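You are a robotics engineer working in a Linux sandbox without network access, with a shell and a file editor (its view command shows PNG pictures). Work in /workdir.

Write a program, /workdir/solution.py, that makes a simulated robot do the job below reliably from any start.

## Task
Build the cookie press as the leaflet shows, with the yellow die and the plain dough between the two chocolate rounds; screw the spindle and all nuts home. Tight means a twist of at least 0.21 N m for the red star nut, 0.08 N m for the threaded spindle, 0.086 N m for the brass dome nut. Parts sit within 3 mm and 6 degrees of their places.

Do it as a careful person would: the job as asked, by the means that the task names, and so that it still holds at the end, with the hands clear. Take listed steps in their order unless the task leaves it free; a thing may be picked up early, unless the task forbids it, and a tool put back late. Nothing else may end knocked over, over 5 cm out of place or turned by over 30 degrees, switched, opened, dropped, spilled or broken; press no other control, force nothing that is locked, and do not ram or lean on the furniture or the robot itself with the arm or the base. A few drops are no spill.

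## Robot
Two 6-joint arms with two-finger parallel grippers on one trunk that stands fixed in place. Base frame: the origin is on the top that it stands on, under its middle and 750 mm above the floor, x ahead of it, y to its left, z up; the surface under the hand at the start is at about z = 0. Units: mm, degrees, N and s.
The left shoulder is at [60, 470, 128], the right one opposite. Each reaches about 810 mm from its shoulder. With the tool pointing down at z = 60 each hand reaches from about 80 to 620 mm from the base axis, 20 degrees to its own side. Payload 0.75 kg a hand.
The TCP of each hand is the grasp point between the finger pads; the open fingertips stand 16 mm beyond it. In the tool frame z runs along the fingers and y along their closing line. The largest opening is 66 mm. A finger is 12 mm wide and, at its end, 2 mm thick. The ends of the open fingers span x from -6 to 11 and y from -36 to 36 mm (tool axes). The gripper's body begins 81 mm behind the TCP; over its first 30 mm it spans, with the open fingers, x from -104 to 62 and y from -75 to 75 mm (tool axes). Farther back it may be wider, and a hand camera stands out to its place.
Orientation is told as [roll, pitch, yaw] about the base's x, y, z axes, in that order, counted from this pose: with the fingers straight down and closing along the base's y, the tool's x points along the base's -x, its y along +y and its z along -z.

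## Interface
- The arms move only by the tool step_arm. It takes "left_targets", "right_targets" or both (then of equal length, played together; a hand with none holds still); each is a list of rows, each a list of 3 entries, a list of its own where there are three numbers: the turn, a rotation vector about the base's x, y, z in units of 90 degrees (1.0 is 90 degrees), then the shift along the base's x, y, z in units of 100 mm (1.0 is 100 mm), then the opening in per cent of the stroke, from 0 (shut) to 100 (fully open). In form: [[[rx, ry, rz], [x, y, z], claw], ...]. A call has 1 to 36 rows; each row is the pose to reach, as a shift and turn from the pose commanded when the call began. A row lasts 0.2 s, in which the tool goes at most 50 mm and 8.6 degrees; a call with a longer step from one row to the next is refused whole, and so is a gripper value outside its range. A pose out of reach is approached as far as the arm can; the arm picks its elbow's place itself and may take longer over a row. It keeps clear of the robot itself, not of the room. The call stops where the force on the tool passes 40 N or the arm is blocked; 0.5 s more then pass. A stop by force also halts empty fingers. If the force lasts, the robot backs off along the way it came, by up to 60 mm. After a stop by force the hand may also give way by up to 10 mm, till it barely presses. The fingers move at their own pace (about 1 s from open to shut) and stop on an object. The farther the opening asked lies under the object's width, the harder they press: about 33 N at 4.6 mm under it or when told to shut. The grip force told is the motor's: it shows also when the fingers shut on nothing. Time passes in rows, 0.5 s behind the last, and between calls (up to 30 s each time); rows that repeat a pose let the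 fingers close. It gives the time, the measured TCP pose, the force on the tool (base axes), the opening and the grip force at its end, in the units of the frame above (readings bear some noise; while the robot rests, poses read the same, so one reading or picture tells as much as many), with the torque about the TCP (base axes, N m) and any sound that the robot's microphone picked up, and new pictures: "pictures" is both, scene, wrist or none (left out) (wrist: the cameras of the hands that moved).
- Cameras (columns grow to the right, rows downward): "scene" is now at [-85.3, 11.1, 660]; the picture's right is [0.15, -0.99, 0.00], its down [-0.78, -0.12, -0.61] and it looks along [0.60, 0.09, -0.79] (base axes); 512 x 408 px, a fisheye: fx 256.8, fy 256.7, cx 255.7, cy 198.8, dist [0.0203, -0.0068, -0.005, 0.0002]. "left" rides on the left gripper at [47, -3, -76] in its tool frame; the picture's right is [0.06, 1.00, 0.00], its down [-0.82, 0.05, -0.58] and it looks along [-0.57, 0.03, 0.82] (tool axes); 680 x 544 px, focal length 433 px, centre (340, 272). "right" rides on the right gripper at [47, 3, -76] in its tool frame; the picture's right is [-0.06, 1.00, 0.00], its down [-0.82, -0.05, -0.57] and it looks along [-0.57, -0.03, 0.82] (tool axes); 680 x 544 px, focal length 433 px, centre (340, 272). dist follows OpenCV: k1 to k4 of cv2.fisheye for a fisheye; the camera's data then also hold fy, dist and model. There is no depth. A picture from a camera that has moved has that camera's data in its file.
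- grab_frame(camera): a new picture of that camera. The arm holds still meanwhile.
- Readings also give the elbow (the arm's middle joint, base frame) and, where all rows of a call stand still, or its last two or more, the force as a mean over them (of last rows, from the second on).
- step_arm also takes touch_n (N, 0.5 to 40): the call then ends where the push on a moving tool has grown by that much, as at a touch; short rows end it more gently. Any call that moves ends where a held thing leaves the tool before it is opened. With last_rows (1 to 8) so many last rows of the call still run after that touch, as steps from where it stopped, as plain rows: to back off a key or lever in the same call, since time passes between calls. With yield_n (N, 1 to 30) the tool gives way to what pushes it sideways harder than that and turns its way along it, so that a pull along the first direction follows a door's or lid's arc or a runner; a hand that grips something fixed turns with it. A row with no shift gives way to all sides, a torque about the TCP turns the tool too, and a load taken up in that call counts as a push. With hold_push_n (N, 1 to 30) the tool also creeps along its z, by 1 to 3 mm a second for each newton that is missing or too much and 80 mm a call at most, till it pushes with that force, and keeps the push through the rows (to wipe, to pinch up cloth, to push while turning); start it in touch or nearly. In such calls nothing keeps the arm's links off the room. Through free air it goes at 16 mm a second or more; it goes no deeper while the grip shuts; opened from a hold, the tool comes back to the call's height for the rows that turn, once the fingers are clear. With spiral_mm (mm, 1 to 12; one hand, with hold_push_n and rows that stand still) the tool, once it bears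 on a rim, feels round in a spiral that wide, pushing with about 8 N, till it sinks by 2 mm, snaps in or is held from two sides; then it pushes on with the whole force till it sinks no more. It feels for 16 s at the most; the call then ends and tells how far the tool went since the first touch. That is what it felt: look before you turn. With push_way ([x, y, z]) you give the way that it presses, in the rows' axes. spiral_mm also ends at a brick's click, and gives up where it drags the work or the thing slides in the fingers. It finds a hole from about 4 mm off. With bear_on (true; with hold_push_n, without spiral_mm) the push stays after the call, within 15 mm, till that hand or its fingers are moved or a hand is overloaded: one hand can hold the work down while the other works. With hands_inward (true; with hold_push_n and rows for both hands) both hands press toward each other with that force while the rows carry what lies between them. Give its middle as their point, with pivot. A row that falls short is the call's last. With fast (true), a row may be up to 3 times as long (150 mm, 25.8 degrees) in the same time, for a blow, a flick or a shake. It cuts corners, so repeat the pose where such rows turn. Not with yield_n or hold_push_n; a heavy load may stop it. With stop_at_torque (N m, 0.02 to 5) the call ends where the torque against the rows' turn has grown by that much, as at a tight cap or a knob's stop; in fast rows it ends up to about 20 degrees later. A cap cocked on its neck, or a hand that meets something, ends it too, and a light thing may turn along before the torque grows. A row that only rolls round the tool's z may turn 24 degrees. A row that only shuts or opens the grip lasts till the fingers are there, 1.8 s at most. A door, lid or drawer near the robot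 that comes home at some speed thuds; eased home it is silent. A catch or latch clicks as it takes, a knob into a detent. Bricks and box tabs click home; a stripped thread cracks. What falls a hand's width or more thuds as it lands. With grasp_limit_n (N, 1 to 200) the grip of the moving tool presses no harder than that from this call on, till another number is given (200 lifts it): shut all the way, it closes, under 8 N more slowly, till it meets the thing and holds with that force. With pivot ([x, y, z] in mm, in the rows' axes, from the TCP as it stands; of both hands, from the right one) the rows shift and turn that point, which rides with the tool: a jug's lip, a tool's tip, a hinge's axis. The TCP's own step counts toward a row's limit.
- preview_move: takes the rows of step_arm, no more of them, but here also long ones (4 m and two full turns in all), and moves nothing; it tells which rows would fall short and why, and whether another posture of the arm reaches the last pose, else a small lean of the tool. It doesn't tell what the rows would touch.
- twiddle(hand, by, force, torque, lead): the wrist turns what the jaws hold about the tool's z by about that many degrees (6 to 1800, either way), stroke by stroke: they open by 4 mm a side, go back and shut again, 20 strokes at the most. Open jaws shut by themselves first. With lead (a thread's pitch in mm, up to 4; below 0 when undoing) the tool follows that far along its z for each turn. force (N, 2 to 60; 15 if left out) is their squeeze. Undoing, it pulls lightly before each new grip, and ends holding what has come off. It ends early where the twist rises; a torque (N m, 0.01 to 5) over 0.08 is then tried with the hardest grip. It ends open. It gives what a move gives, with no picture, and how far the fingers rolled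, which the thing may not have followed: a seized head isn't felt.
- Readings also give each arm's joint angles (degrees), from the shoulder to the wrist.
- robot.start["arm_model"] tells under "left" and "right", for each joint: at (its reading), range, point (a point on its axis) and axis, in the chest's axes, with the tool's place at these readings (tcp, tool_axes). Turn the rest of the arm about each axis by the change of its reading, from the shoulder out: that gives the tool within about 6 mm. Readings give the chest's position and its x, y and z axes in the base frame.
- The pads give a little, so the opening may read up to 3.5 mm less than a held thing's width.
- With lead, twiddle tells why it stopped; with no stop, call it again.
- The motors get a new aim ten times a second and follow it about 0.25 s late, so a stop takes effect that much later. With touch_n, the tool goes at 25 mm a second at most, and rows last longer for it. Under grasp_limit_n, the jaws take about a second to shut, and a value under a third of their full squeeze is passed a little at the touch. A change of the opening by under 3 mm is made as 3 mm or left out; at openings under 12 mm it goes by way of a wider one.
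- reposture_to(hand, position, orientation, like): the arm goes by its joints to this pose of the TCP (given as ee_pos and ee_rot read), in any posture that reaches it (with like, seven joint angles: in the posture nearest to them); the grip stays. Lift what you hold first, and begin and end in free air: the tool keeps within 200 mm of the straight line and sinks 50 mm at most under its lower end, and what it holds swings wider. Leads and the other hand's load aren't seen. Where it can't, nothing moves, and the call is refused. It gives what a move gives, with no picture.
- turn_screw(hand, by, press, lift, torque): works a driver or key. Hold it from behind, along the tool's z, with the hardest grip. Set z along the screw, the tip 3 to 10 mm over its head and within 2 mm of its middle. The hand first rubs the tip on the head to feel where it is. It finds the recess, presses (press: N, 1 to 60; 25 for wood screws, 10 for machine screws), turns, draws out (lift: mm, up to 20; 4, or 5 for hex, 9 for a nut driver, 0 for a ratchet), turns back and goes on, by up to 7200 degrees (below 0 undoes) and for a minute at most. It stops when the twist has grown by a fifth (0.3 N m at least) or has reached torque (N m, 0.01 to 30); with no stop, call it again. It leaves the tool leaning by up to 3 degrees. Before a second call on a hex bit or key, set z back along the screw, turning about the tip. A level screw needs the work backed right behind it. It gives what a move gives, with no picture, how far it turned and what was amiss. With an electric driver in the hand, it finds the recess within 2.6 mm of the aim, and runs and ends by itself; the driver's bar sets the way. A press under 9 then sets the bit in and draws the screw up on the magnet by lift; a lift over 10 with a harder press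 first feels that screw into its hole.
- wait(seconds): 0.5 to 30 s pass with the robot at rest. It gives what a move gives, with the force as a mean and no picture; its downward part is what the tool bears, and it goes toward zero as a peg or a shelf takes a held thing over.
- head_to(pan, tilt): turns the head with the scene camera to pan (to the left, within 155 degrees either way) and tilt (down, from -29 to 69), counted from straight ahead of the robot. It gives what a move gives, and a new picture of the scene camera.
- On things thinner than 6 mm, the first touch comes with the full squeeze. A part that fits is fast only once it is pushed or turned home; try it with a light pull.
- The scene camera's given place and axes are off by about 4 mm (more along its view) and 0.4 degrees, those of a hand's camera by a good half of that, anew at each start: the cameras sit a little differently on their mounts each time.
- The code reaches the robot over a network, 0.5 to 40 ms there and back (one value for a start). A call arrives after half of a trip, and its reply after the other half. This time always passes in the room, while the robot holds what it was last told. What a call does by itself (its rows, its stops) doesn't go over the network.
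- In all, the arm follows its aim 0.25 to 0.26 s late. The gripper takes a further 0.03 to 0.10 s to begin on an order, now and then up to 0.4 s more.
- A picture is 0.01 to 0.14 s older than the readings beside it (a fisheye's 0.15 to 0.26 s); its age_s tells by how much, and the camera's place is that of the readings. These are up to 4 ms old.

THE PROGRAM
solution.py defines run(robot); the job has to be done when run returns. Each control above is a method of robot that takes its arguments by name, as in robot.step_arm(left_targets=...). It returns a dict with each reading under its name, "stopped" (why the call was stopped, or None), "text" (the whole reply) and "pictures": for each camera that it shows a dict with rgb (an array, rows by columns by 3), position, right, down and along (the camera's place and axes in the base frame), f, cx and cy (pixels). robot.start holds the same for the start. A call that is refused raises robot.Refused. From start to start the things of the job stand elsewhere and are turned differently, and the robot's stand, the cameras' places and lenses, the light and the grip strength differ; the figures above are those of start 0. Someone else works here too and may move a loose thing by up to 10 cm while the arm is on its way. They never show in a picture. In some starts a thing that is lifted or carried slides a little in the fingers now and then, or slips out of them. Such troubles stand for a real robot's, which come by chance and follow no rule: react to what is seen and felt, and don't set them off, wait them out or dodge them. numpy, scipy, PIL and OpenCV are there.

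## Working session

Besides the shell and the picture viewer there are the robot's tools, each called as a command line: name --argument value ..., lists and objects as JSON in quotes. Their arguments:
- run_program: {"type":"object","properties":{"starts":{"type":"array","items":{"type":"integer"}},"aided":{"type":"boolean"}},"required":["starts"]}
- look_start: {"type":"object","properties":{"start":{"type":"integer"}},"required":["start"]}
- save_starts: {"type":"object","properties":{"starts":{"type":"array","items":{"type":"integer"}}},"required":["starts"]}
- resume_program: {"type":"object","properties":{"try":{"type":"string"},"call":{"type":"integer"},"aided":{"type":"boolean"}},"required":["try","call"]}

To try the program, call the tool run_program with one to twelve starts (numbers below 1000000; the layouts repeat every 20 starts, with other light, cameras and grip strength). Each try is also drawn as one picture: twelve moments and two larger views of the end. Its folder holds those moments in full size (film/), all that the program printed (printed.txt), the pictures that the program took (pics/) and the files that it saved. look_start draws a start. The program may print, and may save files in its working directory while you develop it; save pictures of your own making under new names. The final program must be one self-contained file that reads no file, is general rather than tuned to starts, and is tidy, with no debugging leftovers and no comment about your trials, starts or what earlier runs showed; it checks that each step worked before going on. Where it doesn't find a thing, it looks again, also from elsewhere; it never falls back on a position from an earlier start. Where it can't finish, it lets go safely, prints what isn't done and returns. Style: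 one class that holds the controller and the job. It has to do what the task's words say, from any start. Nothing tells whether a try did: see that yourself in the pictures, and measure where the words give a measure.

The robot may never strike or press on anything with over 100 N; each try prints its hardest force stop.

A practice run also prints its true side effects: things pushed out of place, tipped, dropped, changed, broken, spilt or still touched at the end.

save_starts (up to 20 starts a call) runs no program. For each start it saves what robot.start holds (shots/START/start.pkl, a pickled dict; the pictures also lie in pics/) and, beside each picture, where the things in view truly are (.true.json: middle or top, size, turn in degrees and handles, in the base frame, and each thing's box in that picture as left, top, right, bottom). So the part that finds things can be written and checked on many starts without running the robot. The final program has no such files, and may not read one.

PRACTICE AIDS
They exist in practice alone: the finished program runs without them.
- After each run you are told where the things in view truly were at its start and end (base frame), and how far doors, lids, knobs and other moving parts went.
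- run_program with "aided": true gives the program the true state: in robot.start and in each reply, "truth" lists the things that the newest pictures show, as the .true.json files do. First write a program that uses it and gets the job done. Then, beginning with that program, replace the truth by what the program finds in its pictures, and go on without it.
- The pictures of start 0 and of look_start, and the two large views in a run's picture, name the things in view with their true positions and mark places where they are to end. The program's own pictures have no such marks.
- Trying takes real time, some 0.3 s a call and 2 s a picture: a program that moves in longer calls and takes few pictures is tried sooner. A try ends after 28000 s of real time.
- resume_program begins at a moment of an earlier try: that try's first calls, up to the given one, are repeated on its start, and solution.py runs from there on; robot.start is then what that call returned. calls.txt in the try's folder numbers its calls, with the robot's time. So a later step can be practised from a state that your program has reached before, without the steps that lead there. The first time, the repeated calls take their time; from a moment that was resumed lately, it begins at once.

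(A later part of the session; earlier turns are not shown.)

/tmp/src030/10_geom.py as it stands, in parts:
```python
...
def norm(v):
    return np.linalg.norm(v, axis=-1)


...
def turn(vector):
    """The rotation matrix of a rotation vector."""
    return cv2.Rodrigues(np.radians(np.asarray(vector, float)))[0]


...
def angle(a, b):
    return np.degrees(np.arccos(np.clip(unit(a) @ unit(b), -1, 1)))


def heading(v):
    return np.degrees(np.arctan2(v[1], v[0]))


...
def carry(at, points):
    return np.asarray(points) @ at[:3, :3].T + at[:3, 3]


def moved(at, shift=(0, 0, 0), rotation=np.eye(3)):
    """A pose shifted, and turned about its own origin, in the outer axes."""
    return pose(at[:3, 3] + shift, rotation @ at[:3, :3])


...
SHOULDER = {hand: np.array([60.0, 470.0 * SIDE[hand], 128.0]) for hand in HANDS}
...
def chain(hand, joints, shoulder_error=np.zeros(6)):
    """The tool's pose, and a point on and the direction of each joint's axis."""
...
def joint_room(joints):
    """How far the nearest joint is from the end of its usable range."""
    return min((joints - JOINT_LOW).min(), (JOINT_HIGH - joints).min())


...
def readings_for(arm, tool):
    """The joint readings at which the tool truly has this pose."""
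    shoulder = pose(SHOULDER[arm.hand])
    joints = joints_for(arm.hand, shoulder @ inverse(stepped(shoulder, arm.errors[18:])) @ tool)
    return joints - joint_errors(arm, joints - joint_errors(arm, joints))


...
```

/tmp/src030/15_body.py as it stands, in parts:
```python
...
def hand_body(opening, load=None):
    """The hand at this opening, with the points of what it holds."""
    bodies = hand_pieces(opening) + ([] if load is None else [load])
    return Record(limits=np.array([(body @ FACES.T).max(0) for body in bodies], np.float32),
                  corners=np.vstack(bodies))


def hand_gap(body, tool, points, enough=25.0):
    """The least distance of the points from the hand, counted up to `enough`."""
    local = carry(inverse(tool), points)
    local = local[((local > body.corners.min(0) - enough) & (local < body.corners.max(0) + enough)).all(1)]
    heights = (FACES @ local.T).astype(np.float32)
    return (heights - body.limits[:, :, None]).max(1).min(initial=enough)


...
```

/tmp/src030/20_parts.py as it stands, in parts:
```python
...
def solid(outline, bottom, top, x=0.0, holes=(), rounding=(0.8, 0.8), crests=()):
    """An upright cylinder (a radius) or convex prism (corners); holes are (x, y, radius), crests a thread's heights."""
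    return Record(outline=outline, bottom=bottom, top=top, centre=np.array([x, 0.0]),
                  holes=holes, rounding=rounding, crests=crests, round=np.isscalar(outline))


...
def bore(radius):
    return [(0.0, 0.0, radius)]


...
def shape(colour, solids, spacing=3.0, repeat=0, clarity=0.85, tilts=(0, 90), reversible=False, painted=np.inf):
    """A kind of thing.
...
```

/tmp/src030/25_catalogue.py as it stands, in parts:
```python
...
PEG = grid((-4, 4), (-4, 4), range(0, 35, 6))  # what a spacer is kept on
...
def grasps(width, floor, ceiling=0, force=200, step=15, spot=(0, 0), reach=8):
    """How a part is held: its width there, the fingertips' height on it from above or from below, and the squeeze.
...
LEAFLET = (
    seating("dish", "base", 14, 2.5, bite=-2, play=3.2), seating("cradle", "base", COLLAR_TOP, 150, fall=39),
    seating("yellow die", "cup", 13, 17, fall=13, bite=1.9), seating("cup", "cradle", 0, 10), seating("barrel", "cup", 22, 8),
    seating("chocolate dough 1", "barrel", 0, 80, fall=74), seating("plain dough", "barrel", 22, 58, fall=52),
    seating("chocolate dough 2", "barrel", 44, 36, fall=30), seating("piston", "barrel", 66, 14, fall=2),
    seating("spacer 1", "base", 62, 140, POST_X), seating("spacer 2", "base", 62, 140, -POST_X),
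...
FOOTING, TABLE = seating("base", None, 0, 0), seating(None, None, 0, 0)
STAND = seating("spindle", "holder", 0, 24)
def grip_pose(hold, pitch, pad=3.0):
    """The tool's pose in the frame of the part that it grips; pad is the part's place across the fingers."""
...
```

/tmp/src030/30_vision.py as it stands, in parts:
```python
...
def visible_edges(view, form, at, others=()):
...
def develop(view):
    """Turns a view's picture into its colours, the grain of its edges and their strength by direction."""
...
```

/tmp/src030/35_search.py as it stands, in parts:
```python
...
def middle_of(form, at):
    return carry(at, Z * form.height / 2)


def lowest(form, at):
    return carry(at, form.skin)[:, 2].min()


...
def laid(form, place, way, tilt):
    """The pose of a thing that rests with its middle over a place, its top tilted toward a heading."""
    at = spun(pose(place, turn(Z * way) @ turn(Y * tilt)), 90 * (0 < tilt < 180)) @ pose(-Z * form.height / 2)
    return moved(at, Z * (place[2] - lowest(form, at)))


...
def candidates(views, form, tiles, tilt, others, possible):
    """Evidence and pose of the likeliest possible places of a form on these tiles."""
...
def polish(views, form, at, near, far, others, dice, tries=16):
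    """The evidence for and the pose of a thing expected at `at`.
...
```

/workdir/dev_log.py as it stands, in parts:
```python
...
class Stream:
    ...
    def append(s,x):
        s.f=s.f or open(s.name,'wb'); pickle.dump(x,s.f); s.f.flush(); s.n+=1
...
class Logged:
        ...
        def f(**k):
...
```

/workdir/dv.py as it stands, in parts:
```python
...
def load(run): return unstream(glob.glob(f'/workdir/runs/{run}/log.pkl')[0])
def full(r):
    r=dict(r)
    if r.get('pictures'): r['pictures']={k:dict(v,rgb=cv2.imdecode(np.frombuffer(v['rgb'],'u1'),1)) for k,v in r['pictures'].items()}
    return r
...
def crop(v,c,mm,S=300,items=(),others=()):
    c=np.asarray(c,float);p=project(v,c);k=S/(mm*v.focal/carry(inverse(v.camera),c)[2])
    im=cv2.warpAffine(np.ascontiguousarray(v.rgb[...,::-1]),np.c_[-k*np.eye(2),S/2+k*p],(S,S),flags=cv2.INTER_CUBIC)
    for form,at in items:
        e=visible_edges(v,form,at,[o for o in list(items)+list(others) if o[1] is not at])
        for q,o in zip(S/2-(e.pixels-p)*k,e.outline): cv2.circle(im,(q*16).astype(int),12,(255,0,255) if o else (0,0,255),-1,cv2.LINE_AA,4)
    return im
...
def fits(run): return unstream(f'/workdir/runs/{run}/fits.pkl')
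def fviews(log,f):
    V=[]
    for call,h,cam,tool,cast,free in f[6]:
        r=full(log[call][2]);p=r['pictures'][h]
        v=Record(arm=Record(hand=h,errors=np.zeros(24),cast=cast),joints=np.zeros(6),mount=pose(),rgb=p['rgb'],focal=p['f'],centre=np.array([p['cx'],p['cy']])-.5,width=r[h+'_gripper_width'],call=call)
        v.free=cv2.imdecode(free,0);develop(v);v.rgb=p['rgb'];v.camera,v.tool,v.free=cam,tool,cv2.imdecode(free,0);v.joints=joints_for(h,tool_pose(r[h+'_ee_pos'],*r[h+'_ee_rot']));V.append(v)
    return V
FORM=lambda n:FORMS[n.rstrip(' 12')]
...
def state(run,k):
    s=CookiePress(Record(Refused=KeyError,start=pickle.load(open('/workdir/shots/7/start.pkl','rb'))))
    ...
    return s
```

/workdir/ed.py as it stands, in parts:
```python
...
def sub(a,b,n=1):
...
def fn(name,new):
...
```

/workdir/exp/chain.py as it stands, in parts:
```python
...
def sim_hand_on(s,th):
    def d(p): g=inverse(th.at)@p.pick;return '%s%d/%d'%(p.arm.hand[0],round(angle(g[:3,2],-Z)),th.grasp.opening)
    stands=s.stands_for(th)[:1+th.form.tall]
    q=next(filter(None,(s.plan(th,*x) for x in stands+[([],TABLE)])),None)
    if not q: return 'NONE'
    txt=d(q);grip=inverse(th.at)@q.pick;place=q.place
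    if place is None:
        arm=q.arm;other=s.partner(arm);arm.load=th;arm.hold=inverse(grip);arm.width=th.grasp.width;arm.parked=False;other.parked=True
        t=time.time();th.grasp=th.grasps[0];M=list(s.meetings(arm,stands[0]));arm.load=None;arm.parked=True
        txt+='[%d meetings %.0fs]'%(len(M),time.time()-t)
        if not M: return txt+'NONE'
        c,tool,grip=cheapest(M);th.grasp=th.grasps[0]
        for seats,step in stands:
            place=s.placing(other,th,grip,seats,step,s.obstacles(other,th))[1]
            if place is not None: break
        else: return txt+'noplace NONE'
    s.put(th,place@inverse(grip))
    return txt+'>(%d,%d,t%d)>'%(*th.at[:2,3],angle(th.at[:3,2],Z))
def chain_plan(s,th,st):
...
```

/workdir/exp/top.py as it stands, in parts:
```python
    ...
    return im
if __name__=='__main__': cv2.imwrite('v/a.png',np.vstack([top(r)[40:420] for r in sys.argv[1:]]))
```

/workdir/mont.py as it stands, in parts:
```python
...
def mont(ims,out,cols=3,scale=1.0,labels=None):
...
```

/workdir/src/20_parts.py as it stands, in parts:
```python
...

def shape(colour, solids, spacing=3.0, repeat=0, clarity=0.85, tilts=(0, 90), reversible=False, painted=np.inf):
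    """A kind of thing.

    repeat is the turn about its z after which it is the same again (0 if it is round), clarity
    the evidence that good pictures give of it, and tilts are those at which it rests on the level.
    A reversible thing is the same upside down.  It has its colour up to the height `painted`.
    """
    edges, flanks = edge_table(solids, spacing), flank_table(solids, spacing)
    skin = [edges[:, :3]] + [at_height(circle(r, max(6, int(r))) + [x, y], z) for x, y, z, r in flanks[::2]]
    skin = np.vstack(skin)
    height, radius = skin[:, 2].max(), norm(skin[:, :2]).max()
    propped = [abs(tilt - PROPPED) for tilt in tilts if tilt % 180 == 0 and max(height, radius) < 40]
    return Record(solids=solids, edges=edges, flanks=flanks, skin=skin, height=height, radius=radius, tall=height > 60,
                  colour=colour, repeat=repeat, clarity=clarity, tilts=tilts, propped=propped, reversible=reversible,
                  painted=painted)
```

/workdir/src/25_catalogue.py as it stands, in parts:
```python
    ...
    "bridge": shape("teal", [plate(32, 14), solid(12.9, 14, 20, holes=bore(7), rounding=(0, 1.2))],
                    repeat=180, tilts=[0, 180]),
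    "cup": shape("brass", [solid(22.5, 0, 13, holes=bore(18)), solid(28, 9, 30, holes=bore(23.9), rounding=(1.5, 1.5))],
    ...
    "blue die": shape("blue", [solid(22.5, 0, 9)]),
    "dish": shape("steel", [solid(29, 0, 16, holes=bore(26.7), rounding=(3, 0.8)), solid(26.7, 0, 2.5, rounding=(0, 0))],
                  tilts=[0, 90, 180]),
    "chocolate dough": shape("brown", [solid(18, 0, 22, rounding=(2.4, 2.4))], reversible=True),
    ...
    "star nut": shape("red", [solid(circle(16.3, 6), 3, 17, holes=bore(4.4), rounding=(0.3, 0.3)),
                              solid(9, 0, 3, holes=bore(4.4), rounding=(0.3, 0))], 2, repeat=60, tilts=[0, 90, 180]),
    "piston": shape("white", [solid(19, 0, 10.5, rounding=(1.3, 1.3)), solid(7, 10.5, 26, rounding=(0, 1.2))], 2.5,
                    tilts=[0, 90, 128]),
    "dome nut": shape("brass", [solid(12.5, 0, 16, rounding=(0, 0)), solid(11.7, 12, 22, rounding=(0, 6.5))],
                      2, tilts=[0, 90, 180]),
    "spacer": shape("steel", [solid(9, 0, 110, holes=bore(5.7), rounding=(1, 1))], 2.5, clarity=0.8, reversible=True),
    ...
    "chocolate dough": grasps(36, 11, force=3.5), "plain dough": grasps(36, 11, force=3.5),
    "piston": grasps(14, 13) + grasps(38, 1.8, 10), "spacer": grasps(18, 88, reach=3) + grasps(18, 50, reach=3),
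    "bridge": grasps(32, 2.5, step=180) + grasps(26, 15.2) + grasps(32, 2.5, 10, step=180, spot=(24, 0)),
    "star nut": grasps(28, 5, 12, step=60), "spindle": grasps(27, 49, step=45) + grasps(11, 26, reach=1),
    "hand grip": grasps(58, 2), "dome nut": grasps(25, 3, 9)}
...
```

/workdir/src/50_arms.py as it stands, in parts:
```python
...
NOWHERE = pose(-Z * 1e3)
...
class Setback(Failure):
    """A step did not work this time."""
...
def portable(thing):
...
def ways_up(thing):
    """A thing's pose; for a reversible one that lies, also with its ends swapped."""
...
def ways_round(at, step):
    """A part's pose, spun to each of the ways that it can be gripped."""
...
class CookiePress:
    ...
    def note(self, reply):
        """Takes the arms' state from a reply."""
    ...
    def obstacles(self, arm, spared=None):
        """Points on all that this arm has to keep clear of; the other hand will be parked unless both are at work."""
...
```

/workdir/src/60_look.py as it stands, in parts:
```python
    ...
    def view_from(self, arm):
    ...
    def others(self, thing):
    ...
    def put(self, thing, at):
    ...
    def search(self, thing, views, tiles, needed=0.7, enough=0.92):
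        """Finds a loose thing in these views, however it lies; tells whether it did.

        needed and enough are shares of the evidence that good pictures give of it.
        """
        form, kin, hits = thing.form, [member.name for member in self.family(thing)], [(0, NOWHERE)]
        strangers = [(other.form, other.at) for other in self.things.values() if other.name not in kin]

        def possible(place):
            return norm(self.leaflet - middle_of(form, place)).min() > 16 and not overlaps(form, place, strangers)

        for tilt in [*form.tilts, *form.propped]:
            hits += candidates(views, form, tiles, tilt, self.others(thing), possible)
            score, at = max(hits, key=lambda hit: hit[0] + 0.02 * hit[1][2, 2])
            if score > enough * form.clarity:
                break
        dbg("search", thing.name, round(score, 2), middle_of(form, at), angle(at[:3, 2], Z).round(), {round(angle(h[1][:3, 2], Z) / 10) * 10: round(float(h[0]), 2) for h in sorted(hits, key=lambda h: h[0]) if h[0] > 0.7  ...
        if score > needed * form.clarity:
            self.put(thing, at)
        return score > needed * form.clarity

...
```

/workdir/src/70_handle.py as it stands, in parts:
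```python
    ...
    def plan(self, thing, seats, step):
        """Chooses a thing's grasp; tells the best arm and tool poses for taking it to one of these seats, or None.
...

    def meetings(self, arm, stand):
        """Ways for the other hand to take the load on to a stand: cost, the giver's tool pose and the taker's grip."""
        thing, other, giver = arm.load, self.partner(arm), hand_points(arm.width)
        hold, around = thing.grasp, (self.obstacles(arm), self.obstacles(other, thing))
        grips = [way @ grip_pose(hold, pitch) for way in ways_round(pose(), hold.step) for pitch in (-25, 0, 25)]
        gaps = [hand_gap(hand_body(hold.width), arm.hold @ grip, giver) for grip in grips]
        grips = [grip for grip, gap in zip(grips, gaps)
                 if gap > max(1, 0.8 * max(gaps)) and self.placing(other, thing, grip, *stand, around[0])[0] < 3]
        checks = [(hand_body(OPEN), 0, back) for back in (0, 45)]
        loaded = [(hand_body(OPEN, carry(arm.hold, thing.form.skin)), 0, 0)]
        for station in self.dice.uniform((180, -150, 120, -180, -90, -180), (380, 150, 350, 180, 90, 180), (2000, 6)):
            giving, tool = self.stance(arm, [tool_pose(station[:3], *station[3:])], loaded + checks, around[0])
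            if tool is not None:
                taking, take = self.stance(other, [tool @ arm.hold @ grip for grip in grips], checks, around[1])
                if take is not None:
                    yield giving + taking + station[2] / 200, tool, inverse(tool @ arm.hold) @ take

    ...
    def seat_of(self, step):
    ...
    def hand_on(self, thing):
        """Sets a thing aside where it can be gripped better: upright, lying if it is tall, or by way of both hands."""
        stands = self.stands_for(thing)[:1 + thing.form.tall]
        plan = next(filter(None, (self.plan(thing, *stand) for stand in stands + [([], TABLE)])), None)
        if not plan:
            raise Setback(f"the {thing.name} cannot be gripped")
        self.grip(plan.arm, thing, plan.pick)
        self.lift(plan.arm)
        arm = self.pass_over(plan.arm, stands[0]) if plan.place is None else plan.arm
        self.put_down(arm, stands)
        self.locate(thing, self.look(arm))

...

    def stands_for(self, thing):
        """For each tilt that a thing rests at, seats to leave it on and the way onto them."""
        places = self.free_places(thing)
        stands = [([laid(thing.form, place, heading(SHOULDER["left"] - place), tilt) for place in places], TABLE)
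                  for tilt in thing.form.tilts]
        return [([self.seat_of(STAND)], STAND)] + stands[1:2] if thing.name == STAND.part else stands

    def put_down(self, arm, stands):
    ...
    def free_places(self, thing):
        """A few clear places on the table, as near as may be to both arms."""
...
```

View /workdir/v/a.png

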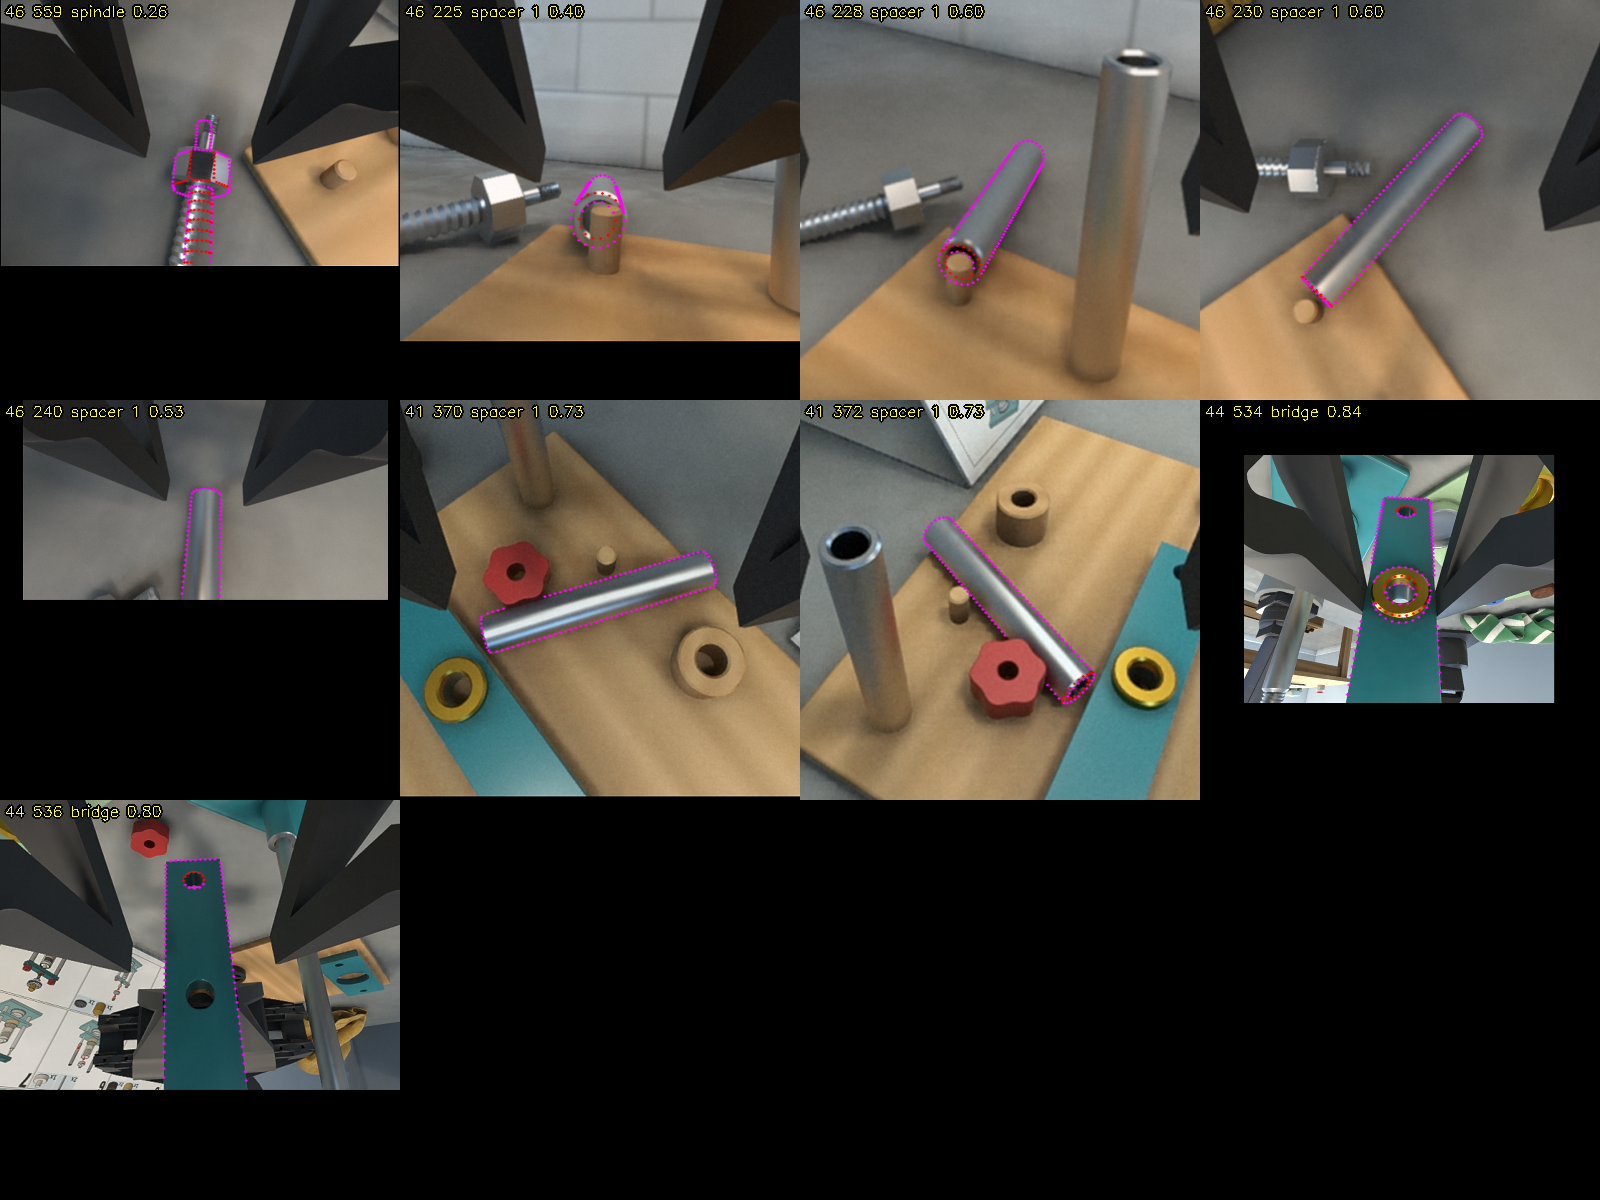

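```bash
cd /workdir && ./lv 030_start41 | awk -F'[][ ]' '$2>=412 && $2<432' | grep -Ev "feel|settle|trim" | cut -c1-150 | head -30; cat > /tmp/a.py <<'E'
from exp.chain import *
s=state('030_start41',106);th=s.things['spacer 1']
for a in s.arms:a.parked=True
print(th.at, s.leaflet[(s.leaflet[:,2]==0)][::8], s.leaflet[(s.leaflet[:,2]==120)][::8])
arm=s.arms[0];P=s.obstacles(arm,th)
for at in ways_up(th):
  for hold in (th.grasps[1],th.grasps[3]):
    for pitch in (-90,-70,-50,50,70,90):
        g=grip_pose(hold,pitch)
        for w in ways_round(at,15):
            t=w@g
            if t[2,2]>0: continue
            q=readings_for(arm,t);b=hand_body(hold.opening)
            gaps=[hand_gap(b,t,p[None]) for p in P[norm(P-t[:3,3])<250]];p=P[norm(P-t[:3,3])<250][np.argmin(gaps)]
            print(hold.floor,pitch,t[:3,3].round(),round(joint_room(q)),round(min(gaps),1),p.round())
E
./py /tmp/a.py
```

```text
[412 800s] search hand grip 0.77 [413.4 532.22 11.16] 9.0 {0: 0.7,10: 0.77}
[412 800s] CHECK dropped hand grip [413. 532. 11.] 9.0 [([411,533,11],11)]
[412 800s] option left 66.0 -40 3.43 inf [-15. 14. 40. 65. 54. -138.] False
[412 800s] option left 65 -40 3.54 inf [-15. 14. 40. 65. 54. -138.] False
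[412 800s] option left 66.0 -40 3.43 0 [-15. 14. 40. 65. 54. -138.] False
[412 800s] travel left 18 2 [-21. 9. 39. 59. 60. -134.]
[414 811s] fit hand grip 0.55 [0.68 1.09 0.09 1.15 -0.25 0.12] [414.83 533.83 5.32]
[420 818s] gripped hand grip 56.7 31.8
[421 819s] SETBACK righting hand grip the hand grip cannot be turned over
[423 823s] travel left 5 3 [-77. 24. 15. -40. 19. 58.]
[427 850s] fit hand grip 0.65 [-0.66 0.29 0.23 0.2 0.24 0.22] [139.02 -60.56 18.29]
[[ -0.42   0.    -0.91 516.42]
 [ -0.91  -0.     0.42 307.81]
 [  0.     1.     0.    18.57]
 [  0.     0.     0.     1.  ]] [[ 519.61 -180.18    0.  ]
 [ 519.86  -84.18    0.  ]
 [ 520.1    11.82    0.  ]
 [ 520.35  107.82    0.  ]
 [ 520.6   203.82    0.  ]] [[ 588.77 -180.18  120.  ]
 [ 589.02  -84.18  120.  ]
 [ 589.27   11.82  120.  ]
 [ 589.52  107.82  120.  ]
 [ 589.77  203.82  120.  ]]
88 -90 [428. 348.  29.] -3 -3.4 [441. 361.  27.]
88 -70 [424. 350.  27.] 2 -4.1 [407. 337.  30.]
88 -50 [421. 352.  25.] -6 -6.1 [402. 340.  30.]
88 50 [425. 350.  29.] -7 -5.3 [401. 340.  30.]
88 70 [429. 348.  29.] 15 -4.0 [430. 366.  27.]
88 90 [434. 346.  29.] 42 -6.2 [474. 402. 112.]
50 -90 [463. 332.  29.] -4 -11.4 [484. 390. 117.]
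50 -70 [458. 335.  27.] 1 -3.4 [474. 402. 112.]
50 -50 [455. 336.  25.] -8 -4.3 [455. 355.  27.]
50 50 [460. 334.  29.] -9 -4.3 [455. 355.  27.]
50 70 [463. 332.  29.] 17 -7.2 [474. 402. 112.]
50 90 [468. 330.  29.] 43 -8.9 [486. 391. 120.]
88 -90 [505. 313.  29.] 36 -5.4 [597. 264. 132.]
88 -70 [509. 311.  27.] 21 -13.2 [590. 276. 120.]
88 -50 [512. 310.  25.] -22 -23.8 [618. 252. 168.]
88 50 [508. 312.  29.] -22 -23.5 [625. 264. 180.]
88 70 [504. 314.  29.] -5 -8.4 [576. 276.  96.]
88 90 [499. 316.  29.] -4 2.6 [507. 326.  10.]
50 -90 [470. 329.  29.] 43 -7.7 [490. 394. 120.]
50 -70 [475. 327.  27.] 29 -18.9 [583. 276. 108.]
50 -50 [478. 326.  25.] 6 -14.0 [625. 264. 180.]
50 50 [473. 328.  29.] -5 -9.4 [625. 264. 180.]
50 70 [469. 329.  29.] -5 -4.2 [478. 348.  40.]
50 90 [465. 332.  29.] -4 -11.4 [484. 390. 117.]
```

```bash
cd /workdir && cat > exp/rand.py <<'E'
# random displacements / falls: is there a chain of grips?  "[(step,tilt,n),..]"
from exp.chain import *
RUNS=['028_start11','028_start12','028_start13','028_start26','028_start28','028_start36','027_start20','027_start25','027_start35','027_start29','029_start21','029_start30','029_start18','029_start39','027_start43','026_start22','026_start24','026_start27','030_start57']
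def scene(k,fall,seed):
    r=np.random.default_rng(seed*100+k);run=RUNS[seed%len(RUNS)]
    s=state(run,k);st=LEAFLET[k];th=s.things[st.part];f=th.form
    s.fixtures=np.vstack([s.fixtures]+[carry(t.at,PEG) for n,t in state(run,0).things.items() if 'spacer' in n])
    P=np.vstack([carry(t.at,t.form.skin) for t in s.things.values() if t is not th and t.parent!=th.name]+[s.fixtures[s.fixtures[:,2]!=10]]);B=s.fixtures[s.fixtures[:,2]==10]
    body=hand_body(0,f.skin);body.limits=body.limits[-1:]
    for _ in range(3000):
        d=turn(Z*r.uniform(0,360))@X*r.uniform(15,130 if fall else 100)
        at=laid(f,middle_of(f,th.at)*[1,1,0]+d,r.uniform(0,360),fall) if fall else moved(th.at,d)
        at=moved(at,-Z*lowest(f,at))
        on=norm((B-middle_of(f,at))[:,:2]).min()<6
        if on: at=moved(at,Z*10.2)
        elif hand_gap(body,at,B-Z*3)<1: continue
        if hand_gap(body,at,P)>1 and (at[0,3]<s.leaflet[:,0].min() or not s.leaflet[:,1].min()<at[1,3]<s.leaflet[:,1].max()): break
    s.put(th,at)
    return s,th,st,run
def work(job):
    s,th,st,run=scene(*job)
    return *job[:2],'#%d(%d,%d,h%d) '%(job[2],*middle_of(th.form,th.at)[:2],heading(th.at[:3,2]))+chain_plan(s,th,st)
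if __name__=='__main__':
    from multiprocessing import Pool
    J=[(k,fall,seed) for k,fall,n in eval(sys.argv[1]) for seed in (range(n) if type(n) is int else n)]
    R=Pool(2).map(work,J,1)
    for key in dict.fromkeys(r[:2] for r in R):
        T=[r[2] for r in R if r[:2]==key]
        print(LEAFLET[key[0]].part,key[1],'moves',''.join(str(t.count('>')//2) for t in T if 'NONE' not in t),[t for t in T if 'NONE' in t])
E
time ./py exp/rand.py "[(9,90,19),(10,90,19),(14,80.5,19),(4,90,19),(8,128,12),(6,90,12)]"
```

```text
spacer 1 90 moves 000010000000000000 ['#18(569,334,h-117) NONE']
spacer 2 90 moves 000000000000000000 ['#2(572,396,h-105) NONE']
spindle 80.5 moves 1111111111111111111 []
barrel 90 moves 0000000000000000000 []
piston 128 moves 11111111111 ['#8(452,-174,h-118) r70/21[0 meetings 2s]NONE']
plain dough 90 moves 000000000000 []
real	2m38.972s
user	5m5.938s
sys	0m0.192s
```

```bash
cd /workdir && cat > /tmp/a.py <<'E'
from dv import *
for run,name,call in (('030_start41','dish',163),('030_start41','dish',198),('030_start42','cup',146),('030_start44','star nut 1',154),('030_start44','star nut 1',190),('030_start46','dome nut',139),('030_start46','dome nut',184)):
    log=load(run);F=[f for f in fits(run) if f[1]==name and call-2<=f[0]<=call+3]
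    V=[v for f in F for v in fviews(log,f)];fm=FORM(name);m=middle_of(fm,F[0][3])*[1,1,0]
    O=[(FORM(k),a) for k,a in F[0][5].items() if k!=name]
    out=[]
    for tilt in (0,180):
        H=candidates(V,fm,[m,m+X*20],tilt,O,lambda a:True)
        h=max(H,key=lambda h:h[0]);out.append((tilt,round(float(h[0]),2),round(angle(h[1][:3,2],Z)),round(lowest(fm,h[1]),1)))
    print(run,name,'true',round(angle(F[0][3][:3,2],Z)),len(V),out)
E
./py /tmp/a.py
```

```text
030_start41 dish true 179 3 [(0, 0.48, 0, np.float64(0.4)), (180, 0.8, 178, np.float64(1.0))]
030_start41 dish true 1 2 [(0, 0.87, 0, np.float64(-0.4)), (180, 0.91, 180, np.float64(-0.4))]
030_start42 cup true 180 3 [(0, 0.63, 0, np.float64(-0.3)), (180, 0.84, 180, np.float64(0.1))]
030_start44 star nut 1 true 180 3 [(0, 0.89, 0, np.float64(-1.4)), (180, 0.9, 180, np.float64(1.2))]
030_start44 star nut 1 true 0 2 [(0, 0.88, 0, np.float64(1.2)), (180, 0.66, 180, np.float64(2.6))]
030_start46 dome nut true 180 3 [(0, 0.9, 2, np.float64(4.2)), (180, 0.89, 180, np.float64(-0.6))]
030_start46 dome nut true 0 2 [(0, 0.85, 0, np.float64(0.2)), (180, 0.62, 180, np.float64(-1.9))]
```

```bash
cd /workdir && cat > /tmp/e.py <<'E'
from ed import *
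sub('''    "dome nut": shape("brass", [solid(12.5, 0, 16, rounding=(0, 0)), solid(11.7, 12, 22, rounding=(0, 6.5))],
                      2, tilts=[0, 90, 180]),''','''    "dome nut": shape("brass", [solid(12.5, 0, 16, rounding=(0, 0)), solid(11.7, 12, 22, rounding=(0, 6.5)),
                                solid(4.4, 0, 2, rounding=(0, 0))], 2, tilts=[0, 90, 180]),''')
fn('stands_for','''    def stands_for(self, thing):
        """For each way that a thing rests, the handiest first, seats to leave it on and the way onto them."""
        places, tilts = self.free_places(thing), thing.form.tilts
        stands = [([laid(thing.form, place, heading(SHOULDER["left"] - place) + way, tilt) for place in places], TABLE)
                  for way in (0, 180) for tilt in tilts]
        return [([self.seat_of(STAND)], STAND)] + stands[1::len(tilts)] if thing.name == STAND.part else stands
''')
E
./py /tmp/e.py; cat >> dv.py <<'E'
def views_at(s,log,call,n):
    V=[]
    for i in range(call,0,-1):
        r=log[i][2]
        if isinstance(r,dict) and r.get('pictures') and len(V)<n:
            s.note(full(r));V+=[develop(s.view_from(a)) for a in s.arms if a.hand in r['pictures']]
    return V[::-1]
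E
cat > /tmp/a.py <<'E'
from dv import *
def work(a):
    k,name,call,n,true=a;run='030_start%d'%k
    log=load(run);s=state(run,100);V=views_at(s,log,call,n);fm=FORM(name)
    import re
    l=[l for l in open(f'runs/{run}/log.txt') if 'CHECK' in l and call-4<=int(l[1:].split()[0])<=call][0];m=np.array(re.findall(r'\[([^\]]*)\]',l)[1].split(),float)*[1,1,0]
    out=[]
    for tilt in (0,180):
        H=candidates(V,fm,[m,m+X*20],tilt,[],lambda a:True)
        h=max(H,key=lambda h:h[0]);E=[visible_edges(v,fm,h[1]) for v in V]
        out.append((tilt,round(float(h[0]),2),round(angle(h[1][:3,2],Z)),round(float(lowest(fm,h[1])),1),round(sum((e.weight*np.where(e.outline,1,.5)).sum() for e in E)),sum(len(e.weight) for e in E)))
    return k,name,'true',true,out
from multiprocessing import Pool
for r in Pool(2).map(work,[(41,'dish',165,3,180),(41,'dish',198,2,0),(42,'dish',217,4,0),(44,'dish',428,4,0),(46,'dish',676,4,0),(42,'cup',148,3,180),(41,'cup',266,4,0),(44,'star nut 1',156,3,180),(44,'star nut 1',190,2,0),(46,'star nut 1',555,4,0),(46,'dome nut',141,3,180),(46,'dome nut',184,2,0),(41,'dome nut',474,4,0),(42,'dome nut',508,4,0),(44,'dome nut',608,4,0),(42,'bridge',347,4,0),(46,'bridge',319,4,0)]): print(*r)
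E
./py /tmp/a.py
```

```text
41 dish true 180 [(0, 0.47, 0, -0.0, 497, 636), (180, 0.8, 178, 0.9, 437, 586)]
41 dish true 0 [(0, 0.87, 0, -0.4, 313, 402), (180, 0.9, 180, -0.1, 331, 446)]
42 dish true 0 [(0, 0.91, 0, 9.3, 601, 797), (180, 0.94, 180, 8.5, 639, 877)]
44 dish true 0 [(0, 0.94, 0, 10.1, 623, 833), (180, 0.93, 180, 10.1, 606, 837)]
46 dish true 0 [(0, 0.93, 0, 9.7, 630, 820), (180, 0.95, 180, 9.7, 640, 867)]
42 cup true 180 [(0, 0.62, 0, -0.3, 571, 746), (180, 0.86, 180, 0.1, 509, 679)]
41 cup true 0 [(0, 0.94, 0, 10.7, 671, 911), (180, 0.72, 180, 11.1, 708, 970)]
44 star nut 1 true 180 [(0, 0.79, 0, -0.8, 224, 284), (180, 0.75, 180, 1.5, 328, 407)]
44 star nut 1 true 0 [(0, 0.88, 0, 1.2, 148, 186), (180, 0.66, 180, 2.6, 224, 281)]
46 star nut 1 true 0 [(0, 0.84, 0, 0.2, 243, 366), (180, 0.7, 180, 2.0, 355, 519)]
46 dome nut true 180 [(0, 0.9, 2, 4.2, 196, 239), (180, 0.89, 180, -0.5, 180, 253)]
46 dome nut true 0 [(0, 0.85, 0, 0.2, 107, 152), (180, 0.54, 180, -1.7, 138, 194)]
41 dome nut true 0 [(0, 0.91, 0, 11.3, 260, 346), (180, 0.82, 180, 6.4, 245, 343)]
42 dome nut true 0 [(0, 0.88, 0, 10.4, 241, 329), (180, 0.81, 178, 4.4, 261, 364)]
44 dome nut true 0 [(0, 0.91, 0, 11.0, 258, 348), (180, 0.84, 180, 6.3, 256, 359)]
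42 bridge true 0 [(0, 0.94, 0, 10.2, 780, 1001), (180, 0.93, 180, 3.5, 592, 749)]
46 bridge true 0 [(0, 0.93, 0, 9.8, 580, 806), (180, 0.93, 180, 3.2, 466, 650)]
```

```bash
cd /workdir; cat > /tmp/a.py <<'E'
from dv import *
ims=[]
for run,name,lo,hi in (('030_start44','star nut 1',150,157),('030_start46','dome nut',138,143)):
    log=load(run)
    for f in fits(run):
        if f[1]==name and lo<=f[0]<=hi:
            for v in fviews(log,f): ims+=[crop(v,middle_of(FORM(name),f[3]),55,260),crop(v,middle_of(FORM(name),f[3]),55,260,[(FORM(name),f[3])])]
mont(ims,'v/a.png',6)
E
./py /tmp/a.py
```

```text
(no output)
```

View /workdir/v/a.png

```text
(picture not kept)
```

```bash
cd /workdir && cat > /tmp/e.py <<'E'
from ed import *
sub('''tilts=(0, 90), reversible=False, painted=np.inf):''','''tilts=(0, 90), bias=0.02, reversible=False,
          painted=np.inf):''')
sub('''    A reversible thing is the same upside down.  It has its colour up to the height `painted`.
''','''    bias is added to the evidence for it upright, and taken off that for it upside down; a
    reversible thing is the same both ways.  It has its colour up to the height `painted`.
''')
sub('''tilts=tilts, propped=propped, reversible=reversible,
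                  painted=painted)''','''tilts=tilts, propped=propped, bias=bias,
                  reversible=reversible, painted=painted)''')
sub('hit[0] + 0.02 * hit[1][2, 2]','hit[0] + form.bias * hit[1][2, 2]')
sub('repeat=180, tilts=[0, 180]),','repeat=180, tilts=[0, 180], bias=0.035),')
sub('''solid(26.7, 0, 2.5, rounding=(0, 0))],
                  tilts=[0, 90, 180]),''','''solid(26.7, 0, 2.5, rounding=(0, 0))],
                  tilts=[0, 90, 180], bias=0.07),''')
sub('''solid(9, 0, 3, holes=bore(4.4), rounding=(0.3, 0))], 2, repeat=60, tilts=[0, 90, 180]),''','''solid(10, 0, 3, holes=bore(4.4), rounding=(0.3, 0))],
                      2, repeat=60, tilts=[0, 90, 180], bias=-0.02),''')
sub('''solid(4.4, 0, 2, rounding=(0, 0))], 2, tilts=[0, 90, 180]),''','''solid(4.4, 0, 2, rounding=(0, 0))], 2, tilts=[0, 90, 180], bias=-0.012),''')
sub('''        if not plan:
            raise Setback(f"the {thing.name} cannot be gripped")
''','''        if not plan:
            self.hand_on(self.blocker(thing))
            return
''')
sub('''    def meetings(self''','''    def blocker(self, thing):
        """A loose part that can be lifted, and that keeps the hands from a thing."""
        for other in self.things.values():
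            at = other.at
            if other.grasp and portable(other) and not other.parent and 0 < norm((at - thing.at)[:3, 3]) < 170:
                self.put(other, NOWHERE)
                freed = self.plan(thing, [], TABLE)
                self.put(other, at)
                if freed and self.plan(other, [], TABLE):
                    return other
        raise Setback(f"the {thing.name} cannot be gripped")

    def meetings(self''')
E
./py /tmp/e.py; python - <<'E'
s=open('/workdir/exp/chain.py').read()
s=s.replace("    if not q: return 'NONE'\n","""    if not q:
        try: b=s.blocker(th)
        except Setback: return 'NONE'
        return '{'+b.name+sim_hand_on(s,b)+'}'
""")
open('/workdir/exp/chain.py','w').write(s)
E
cat > /tmp/a.py <<'E'
from exp.chain import *
for run,k,name,i in (('030_start41',106,'spacer 1',9),('030_start41',106,'star nut 1',12)):
    s=state(run,k);t=time.time();print(chain_plan(s,s.things[name],LEAFLET[i]),time.time()-t)
E
./py /tmp/a.py; ./lv 030_start57 | awk -F'[][ ]' '$2>=100 && $2<150' | grep -Ev "feel|settle|trim|review" | cut -c1-170 | head -40
```

```text
NONE 4.277517795562744
{spacer 2l10/32>(109,-45,t0)>}l20/35>(170,164,t0)>l0/42 11.569514513015747
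[101 212s] travel right 18 1 [97. 14. -3. -27. 68. 74.]
[103 216s] search base 0.87 [168.96 54.47 99.4] 0.0 {0: 0.87}
[103 216s] base [168.87 54.36 -1.6] 153.4172736315781 2.5395015862978485
[103 216s] STATE 0 call 103
[103 216s] travel right 18 1 [88. 13. 5. -28. 79. 111.]
[105 222s] option left 66.0 -20 1.19 inf [-66. 53. -45. -2. 62. 10.] False
[105 222s] option left 66.0 20 1.45 inf [-64. 53. -45. -8. 64. -152.] False
[105 222s] option left 66.0 -30 0.68 3.52 [-65. 45. -27. -6. 42. 13.] [-65. 14. 27. -39. 36. 81.]
[105 222s] option left 66.0 30 0.92 1.46 [-62. 46. -29. -17. 46. -144.] [-64. 14. 28. -40. 36. -97.]
[105 222s] option left 66.0 -40 0.74 1.18 [-61. 43. -19. -32. 34. 50.] [-61. 14. 32. -61. 36. 104.]
[105 222s] option left 66.0 40 0.87 1.0 [-61. 42. -17. -33. 33. -128.] [-60. 14. 32. -62. 36. -74.]
[105 222s] option left 66.0 -50 0.9 1.0 [-60. 41. -10. -59. 26. 77.] [-57. 16. 36. -80. 41. 125.]
[105 222s] option left 66.0 50 0.95 0.91 [-60. 41. -9. -61. 25. -100.] [-57. 16. 36. -81. 41. -53.]
[105 222s] option right 66.0 0 0.48 1.16 [53. 24. 6. 2. 60. 10.] [78. 43. -29. 2. 75. -34.]
[105 222s] option right 66.0 -10 0.5 inf [54. 18. 15. -0. 46. 12.] False
[105 222s] option right 66.0 10 0.52 inf [53. 30. -5. 4. 74. 8.] False
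[105 222s] option right 66.0 -20 0.57 inf [52. 13. 24. 7. 32. -10.] False
[105 222s] option right 66.0 20 0.59 inf [58. 35. -12. -8. 83. -28.] False
[105 222s] option right 66.0 -30 0.72 3.42 [67. 22. 14. -35. 55. 105.] [81. 26. 7. -16. 29. 33.]
[105 222s] option right 66.0 30 0.64 1.54 [67. 30. -0. -27. 74. -56.] [81. 25. 8. -17. 28. -146.]
[105 222s] within dish [-208.24 89.27 -2.75] 0.1
[105 222s] travel right 18 1 [53. 20. 2. 2. 67. 10.]
[107 228s] fit dish 0.82 [0.49 0.15 -0.76 -0.01 0. -0.] [315.64 -118.5 8.96]
[114 236s] gripped dish 54.7 29.3
[115 238s] travel right 10 3 [78. 41. -31. 2. 79. -34.]
[117 249s] fit dish 0.67 [0.67 0.56 2.92 7.49 3.35 -1.16] [170.19 55.47 40.51]
[117 249s] travel right 10 2 [82. 33. -36. 2. 92. -30.]
[119 253s] fit dish 0.64 [0.1 0.01 0.36 -0.43 -0.11 0.05] [130.74 38.37 142.44]
[119 253s] travel right 10 2 [77. 42. -36. 2. 83. -35.]
[121 258s] fit dish 0.63 [0.04 -0.24 0.7 -0.94 -0.63 -0.07] [179.3 58.9 60.14]
[121 258s] fit base 0.79 [0.08 -0.49 -0.04 -0.01 -0.05 -0.11] [168.96 53.87 -1.64]
[121 258s] replanned False
[121 258s] SETBACK dish the dish has slid in the fingers
[121 258s] travel right 10 4 [61. 47. -36. -1. 73. -147.]
[124 271s] fit dish 0.59 [0.16 -0.7 0.13 -0.59 0.97 -0.17] [349.9 29.11 18.95]
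[131 279s] travel right 18 3 [81. 41. -49. -8. 98. -84.]
[133 285s] travel right 18 2 [78. 16. -16. 2. 80. 3.]
[135 290s] fit base 0.86 [-0.08 0.48 -0.62 -0.04 -0.22 -0.04] [168.87 54.35 -2.26]
[135 290s] locate base 0.86
[135 290s] travel right 18 1 [48. 27. -28. 10. 84. -52.]
```

```bash
cd /workdir && cat > /tmp/e.py <<'E'
from ed import *
sub('''    "piston": grasps(14, 13) + grasps(38, 1.8, 10), "spacer": grasps(18, 88, reach=3) + grasps(18, 50, reach=3),
''','''    "piston": grasps(14, 13) + grasps(38, 1.8, 10),
    "spacer": grasps(18, 88, reach=3) + grasps(18, 68, reach=3) + grasps(18, 49, reach=3),
''')
E
./py /tmp/e.py; ./py /tmp/a.py; cat > /tmp/b.py <<'E'
from dv import *
def work(run):
    log=load(run);F=fits(run);out=[]
    import re
    calls={int(k):int(c) for k,c in re.findall(r'STATE (-?\d+) call (\d+)',open(f'runs/{run}/log.txt').read())}
    for k,st in enumerate(LEAFLET):
        s=state(run,k);th=s.things[st.part]
        c=calls[2] if k==3 else calls[k]+(2 if k==2 else 0)
        V=views_at(s,log,c,1 if k==2 else 2);seat=s.seat_of(st)
        sc=max(polish(V,th.form,moved(seat,Z*r),[1.5,1.5,1.5,1.5,1.5,10],[3,3,5,6,6,20],s.others(th),s.dice,8)[0] for r in np.arange(0,st.entry,9))
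        s0=polish(V,th.form,seat,[1.5,1.5,1.5,1.5,1.5,10],[3,3,5,6,6,20],s.others(th),s.dice)[0]
        true=[f[4] for f in F if f[1]==st.part][-1]
        out.append('%.2f %.2f /%.2f'%(s0/th.form.clarity,sc/th.form.clarity,true/th.form.clarity))
    return out
from multiprocessing import Pool
for st,row in zip(LEAFLET,zip(*Pool(2).map(work,['030_start57','029_start21']))): print('%-18s'%st.part,*row,sep='   ')
E
time ./py /tmp/b.py
```

```text
NONE 5.234482765197754
{spacer 2l10/32>(109,-45,t0)>}l20/35>(170,164,t0)>l0/42 11.463752031326294multiprocessing.pool.RemoteTraceback: 
"""
Traceback (most recent call last):
  File "/tmp/b.py", line 10, in work
    sc=max(polish(V,th.form,moved(seat,Z*r),[1.5,1.5,1.5,1.5,1.5,10],[3,3,5,6,6,20],s.others(th),s.dice,8)[0] for r in np.arange(0,st.entry,9))
  File "/tmp/b.py", line 10, in <genexpr>
    sc=max(polish(V,th.form,moved(seat,Z*r),[1.5,1.5,1.5,1.5,1.5,10],[3,3,5,6,6,20],s.others(th),s.dice,8)[0] for r in np.arange(0,st.entry,9))
           ~~~~~~^^^^^^^^^^^^^^^^^^^^^^^^^^^^^^^^^^^^^^^^^^^^^^^^^^^^^^^^^^^^^^^^^^^^^^^^^^^^^^^^^^^^^^^^^
  File "/workdir/solution.py", line 899, in polish
    return score, best
                ^^^^^^
  File "/workdir/solution.py", line 652, in fit
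    before, here, after = strength[:, :-2], strength[:, 1:-1], strength[:, 2:]
            ^^^^^^^^^^^^^^^^^^^^^^^^^^^^^^^^^^^^^
  File "/workdir/solution.py", line 616, in visible_edges
    return Record(points=carry(at, points[seen]), pixels=pixels, normal=normal, outline=outline[seen],
           ^^^^^^^^^^^^^^^^^^^^^^^^^^^^^^^^^^^^^^^^^
  File "/workdir/solution.py", line 607, in in_sight
    eye = carry(inverse(at), view.camera[:3, 3])
            ~~~^^^^^^^^^^^^^^^^^^^^^^^^^^^^^^^^^
  File "/workdir/solution.py", line 529, in sample
    return image[tuple(pixels.round().astype(int).T[::-1])]
           ~~~~~^^^^^^^^^^^^^^^^^^^^^^^^^^^^^^^^^^^^^^^^^^^
cv2.error: OpenCV(4.12.0) /io/opencv/modules/imgproc/src/imgwarp.cpp:1703: error: (-215:Assertion failed) !_map1.empty() in function 'remap'

"""

The above exception was the direct cause of the following exception:

Traceback (most recent call last):
  File "/tmp/b.py", line 16, in <module>
    for st,row in zip(LEAFLET,zip(*Pool(2).map(work,['030_start57','029_start21']))): print('%-18s'%st.part,*row,sep='   ')
                                   ~~~~~~~~~~~^^^^^^^^^^^^^^^^^^^^^^^^^^^^^^^^^^^^
cv2.error: OpenCV(4.12.0) /io/opencv/modules/imgproc/src/imgwarp.cpp:1703: error: (-215:Assertion failed) !_map1.empty() in function 'remap'


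real	0m5.344s
user	0m9.188s
sys	0m0.355s
```

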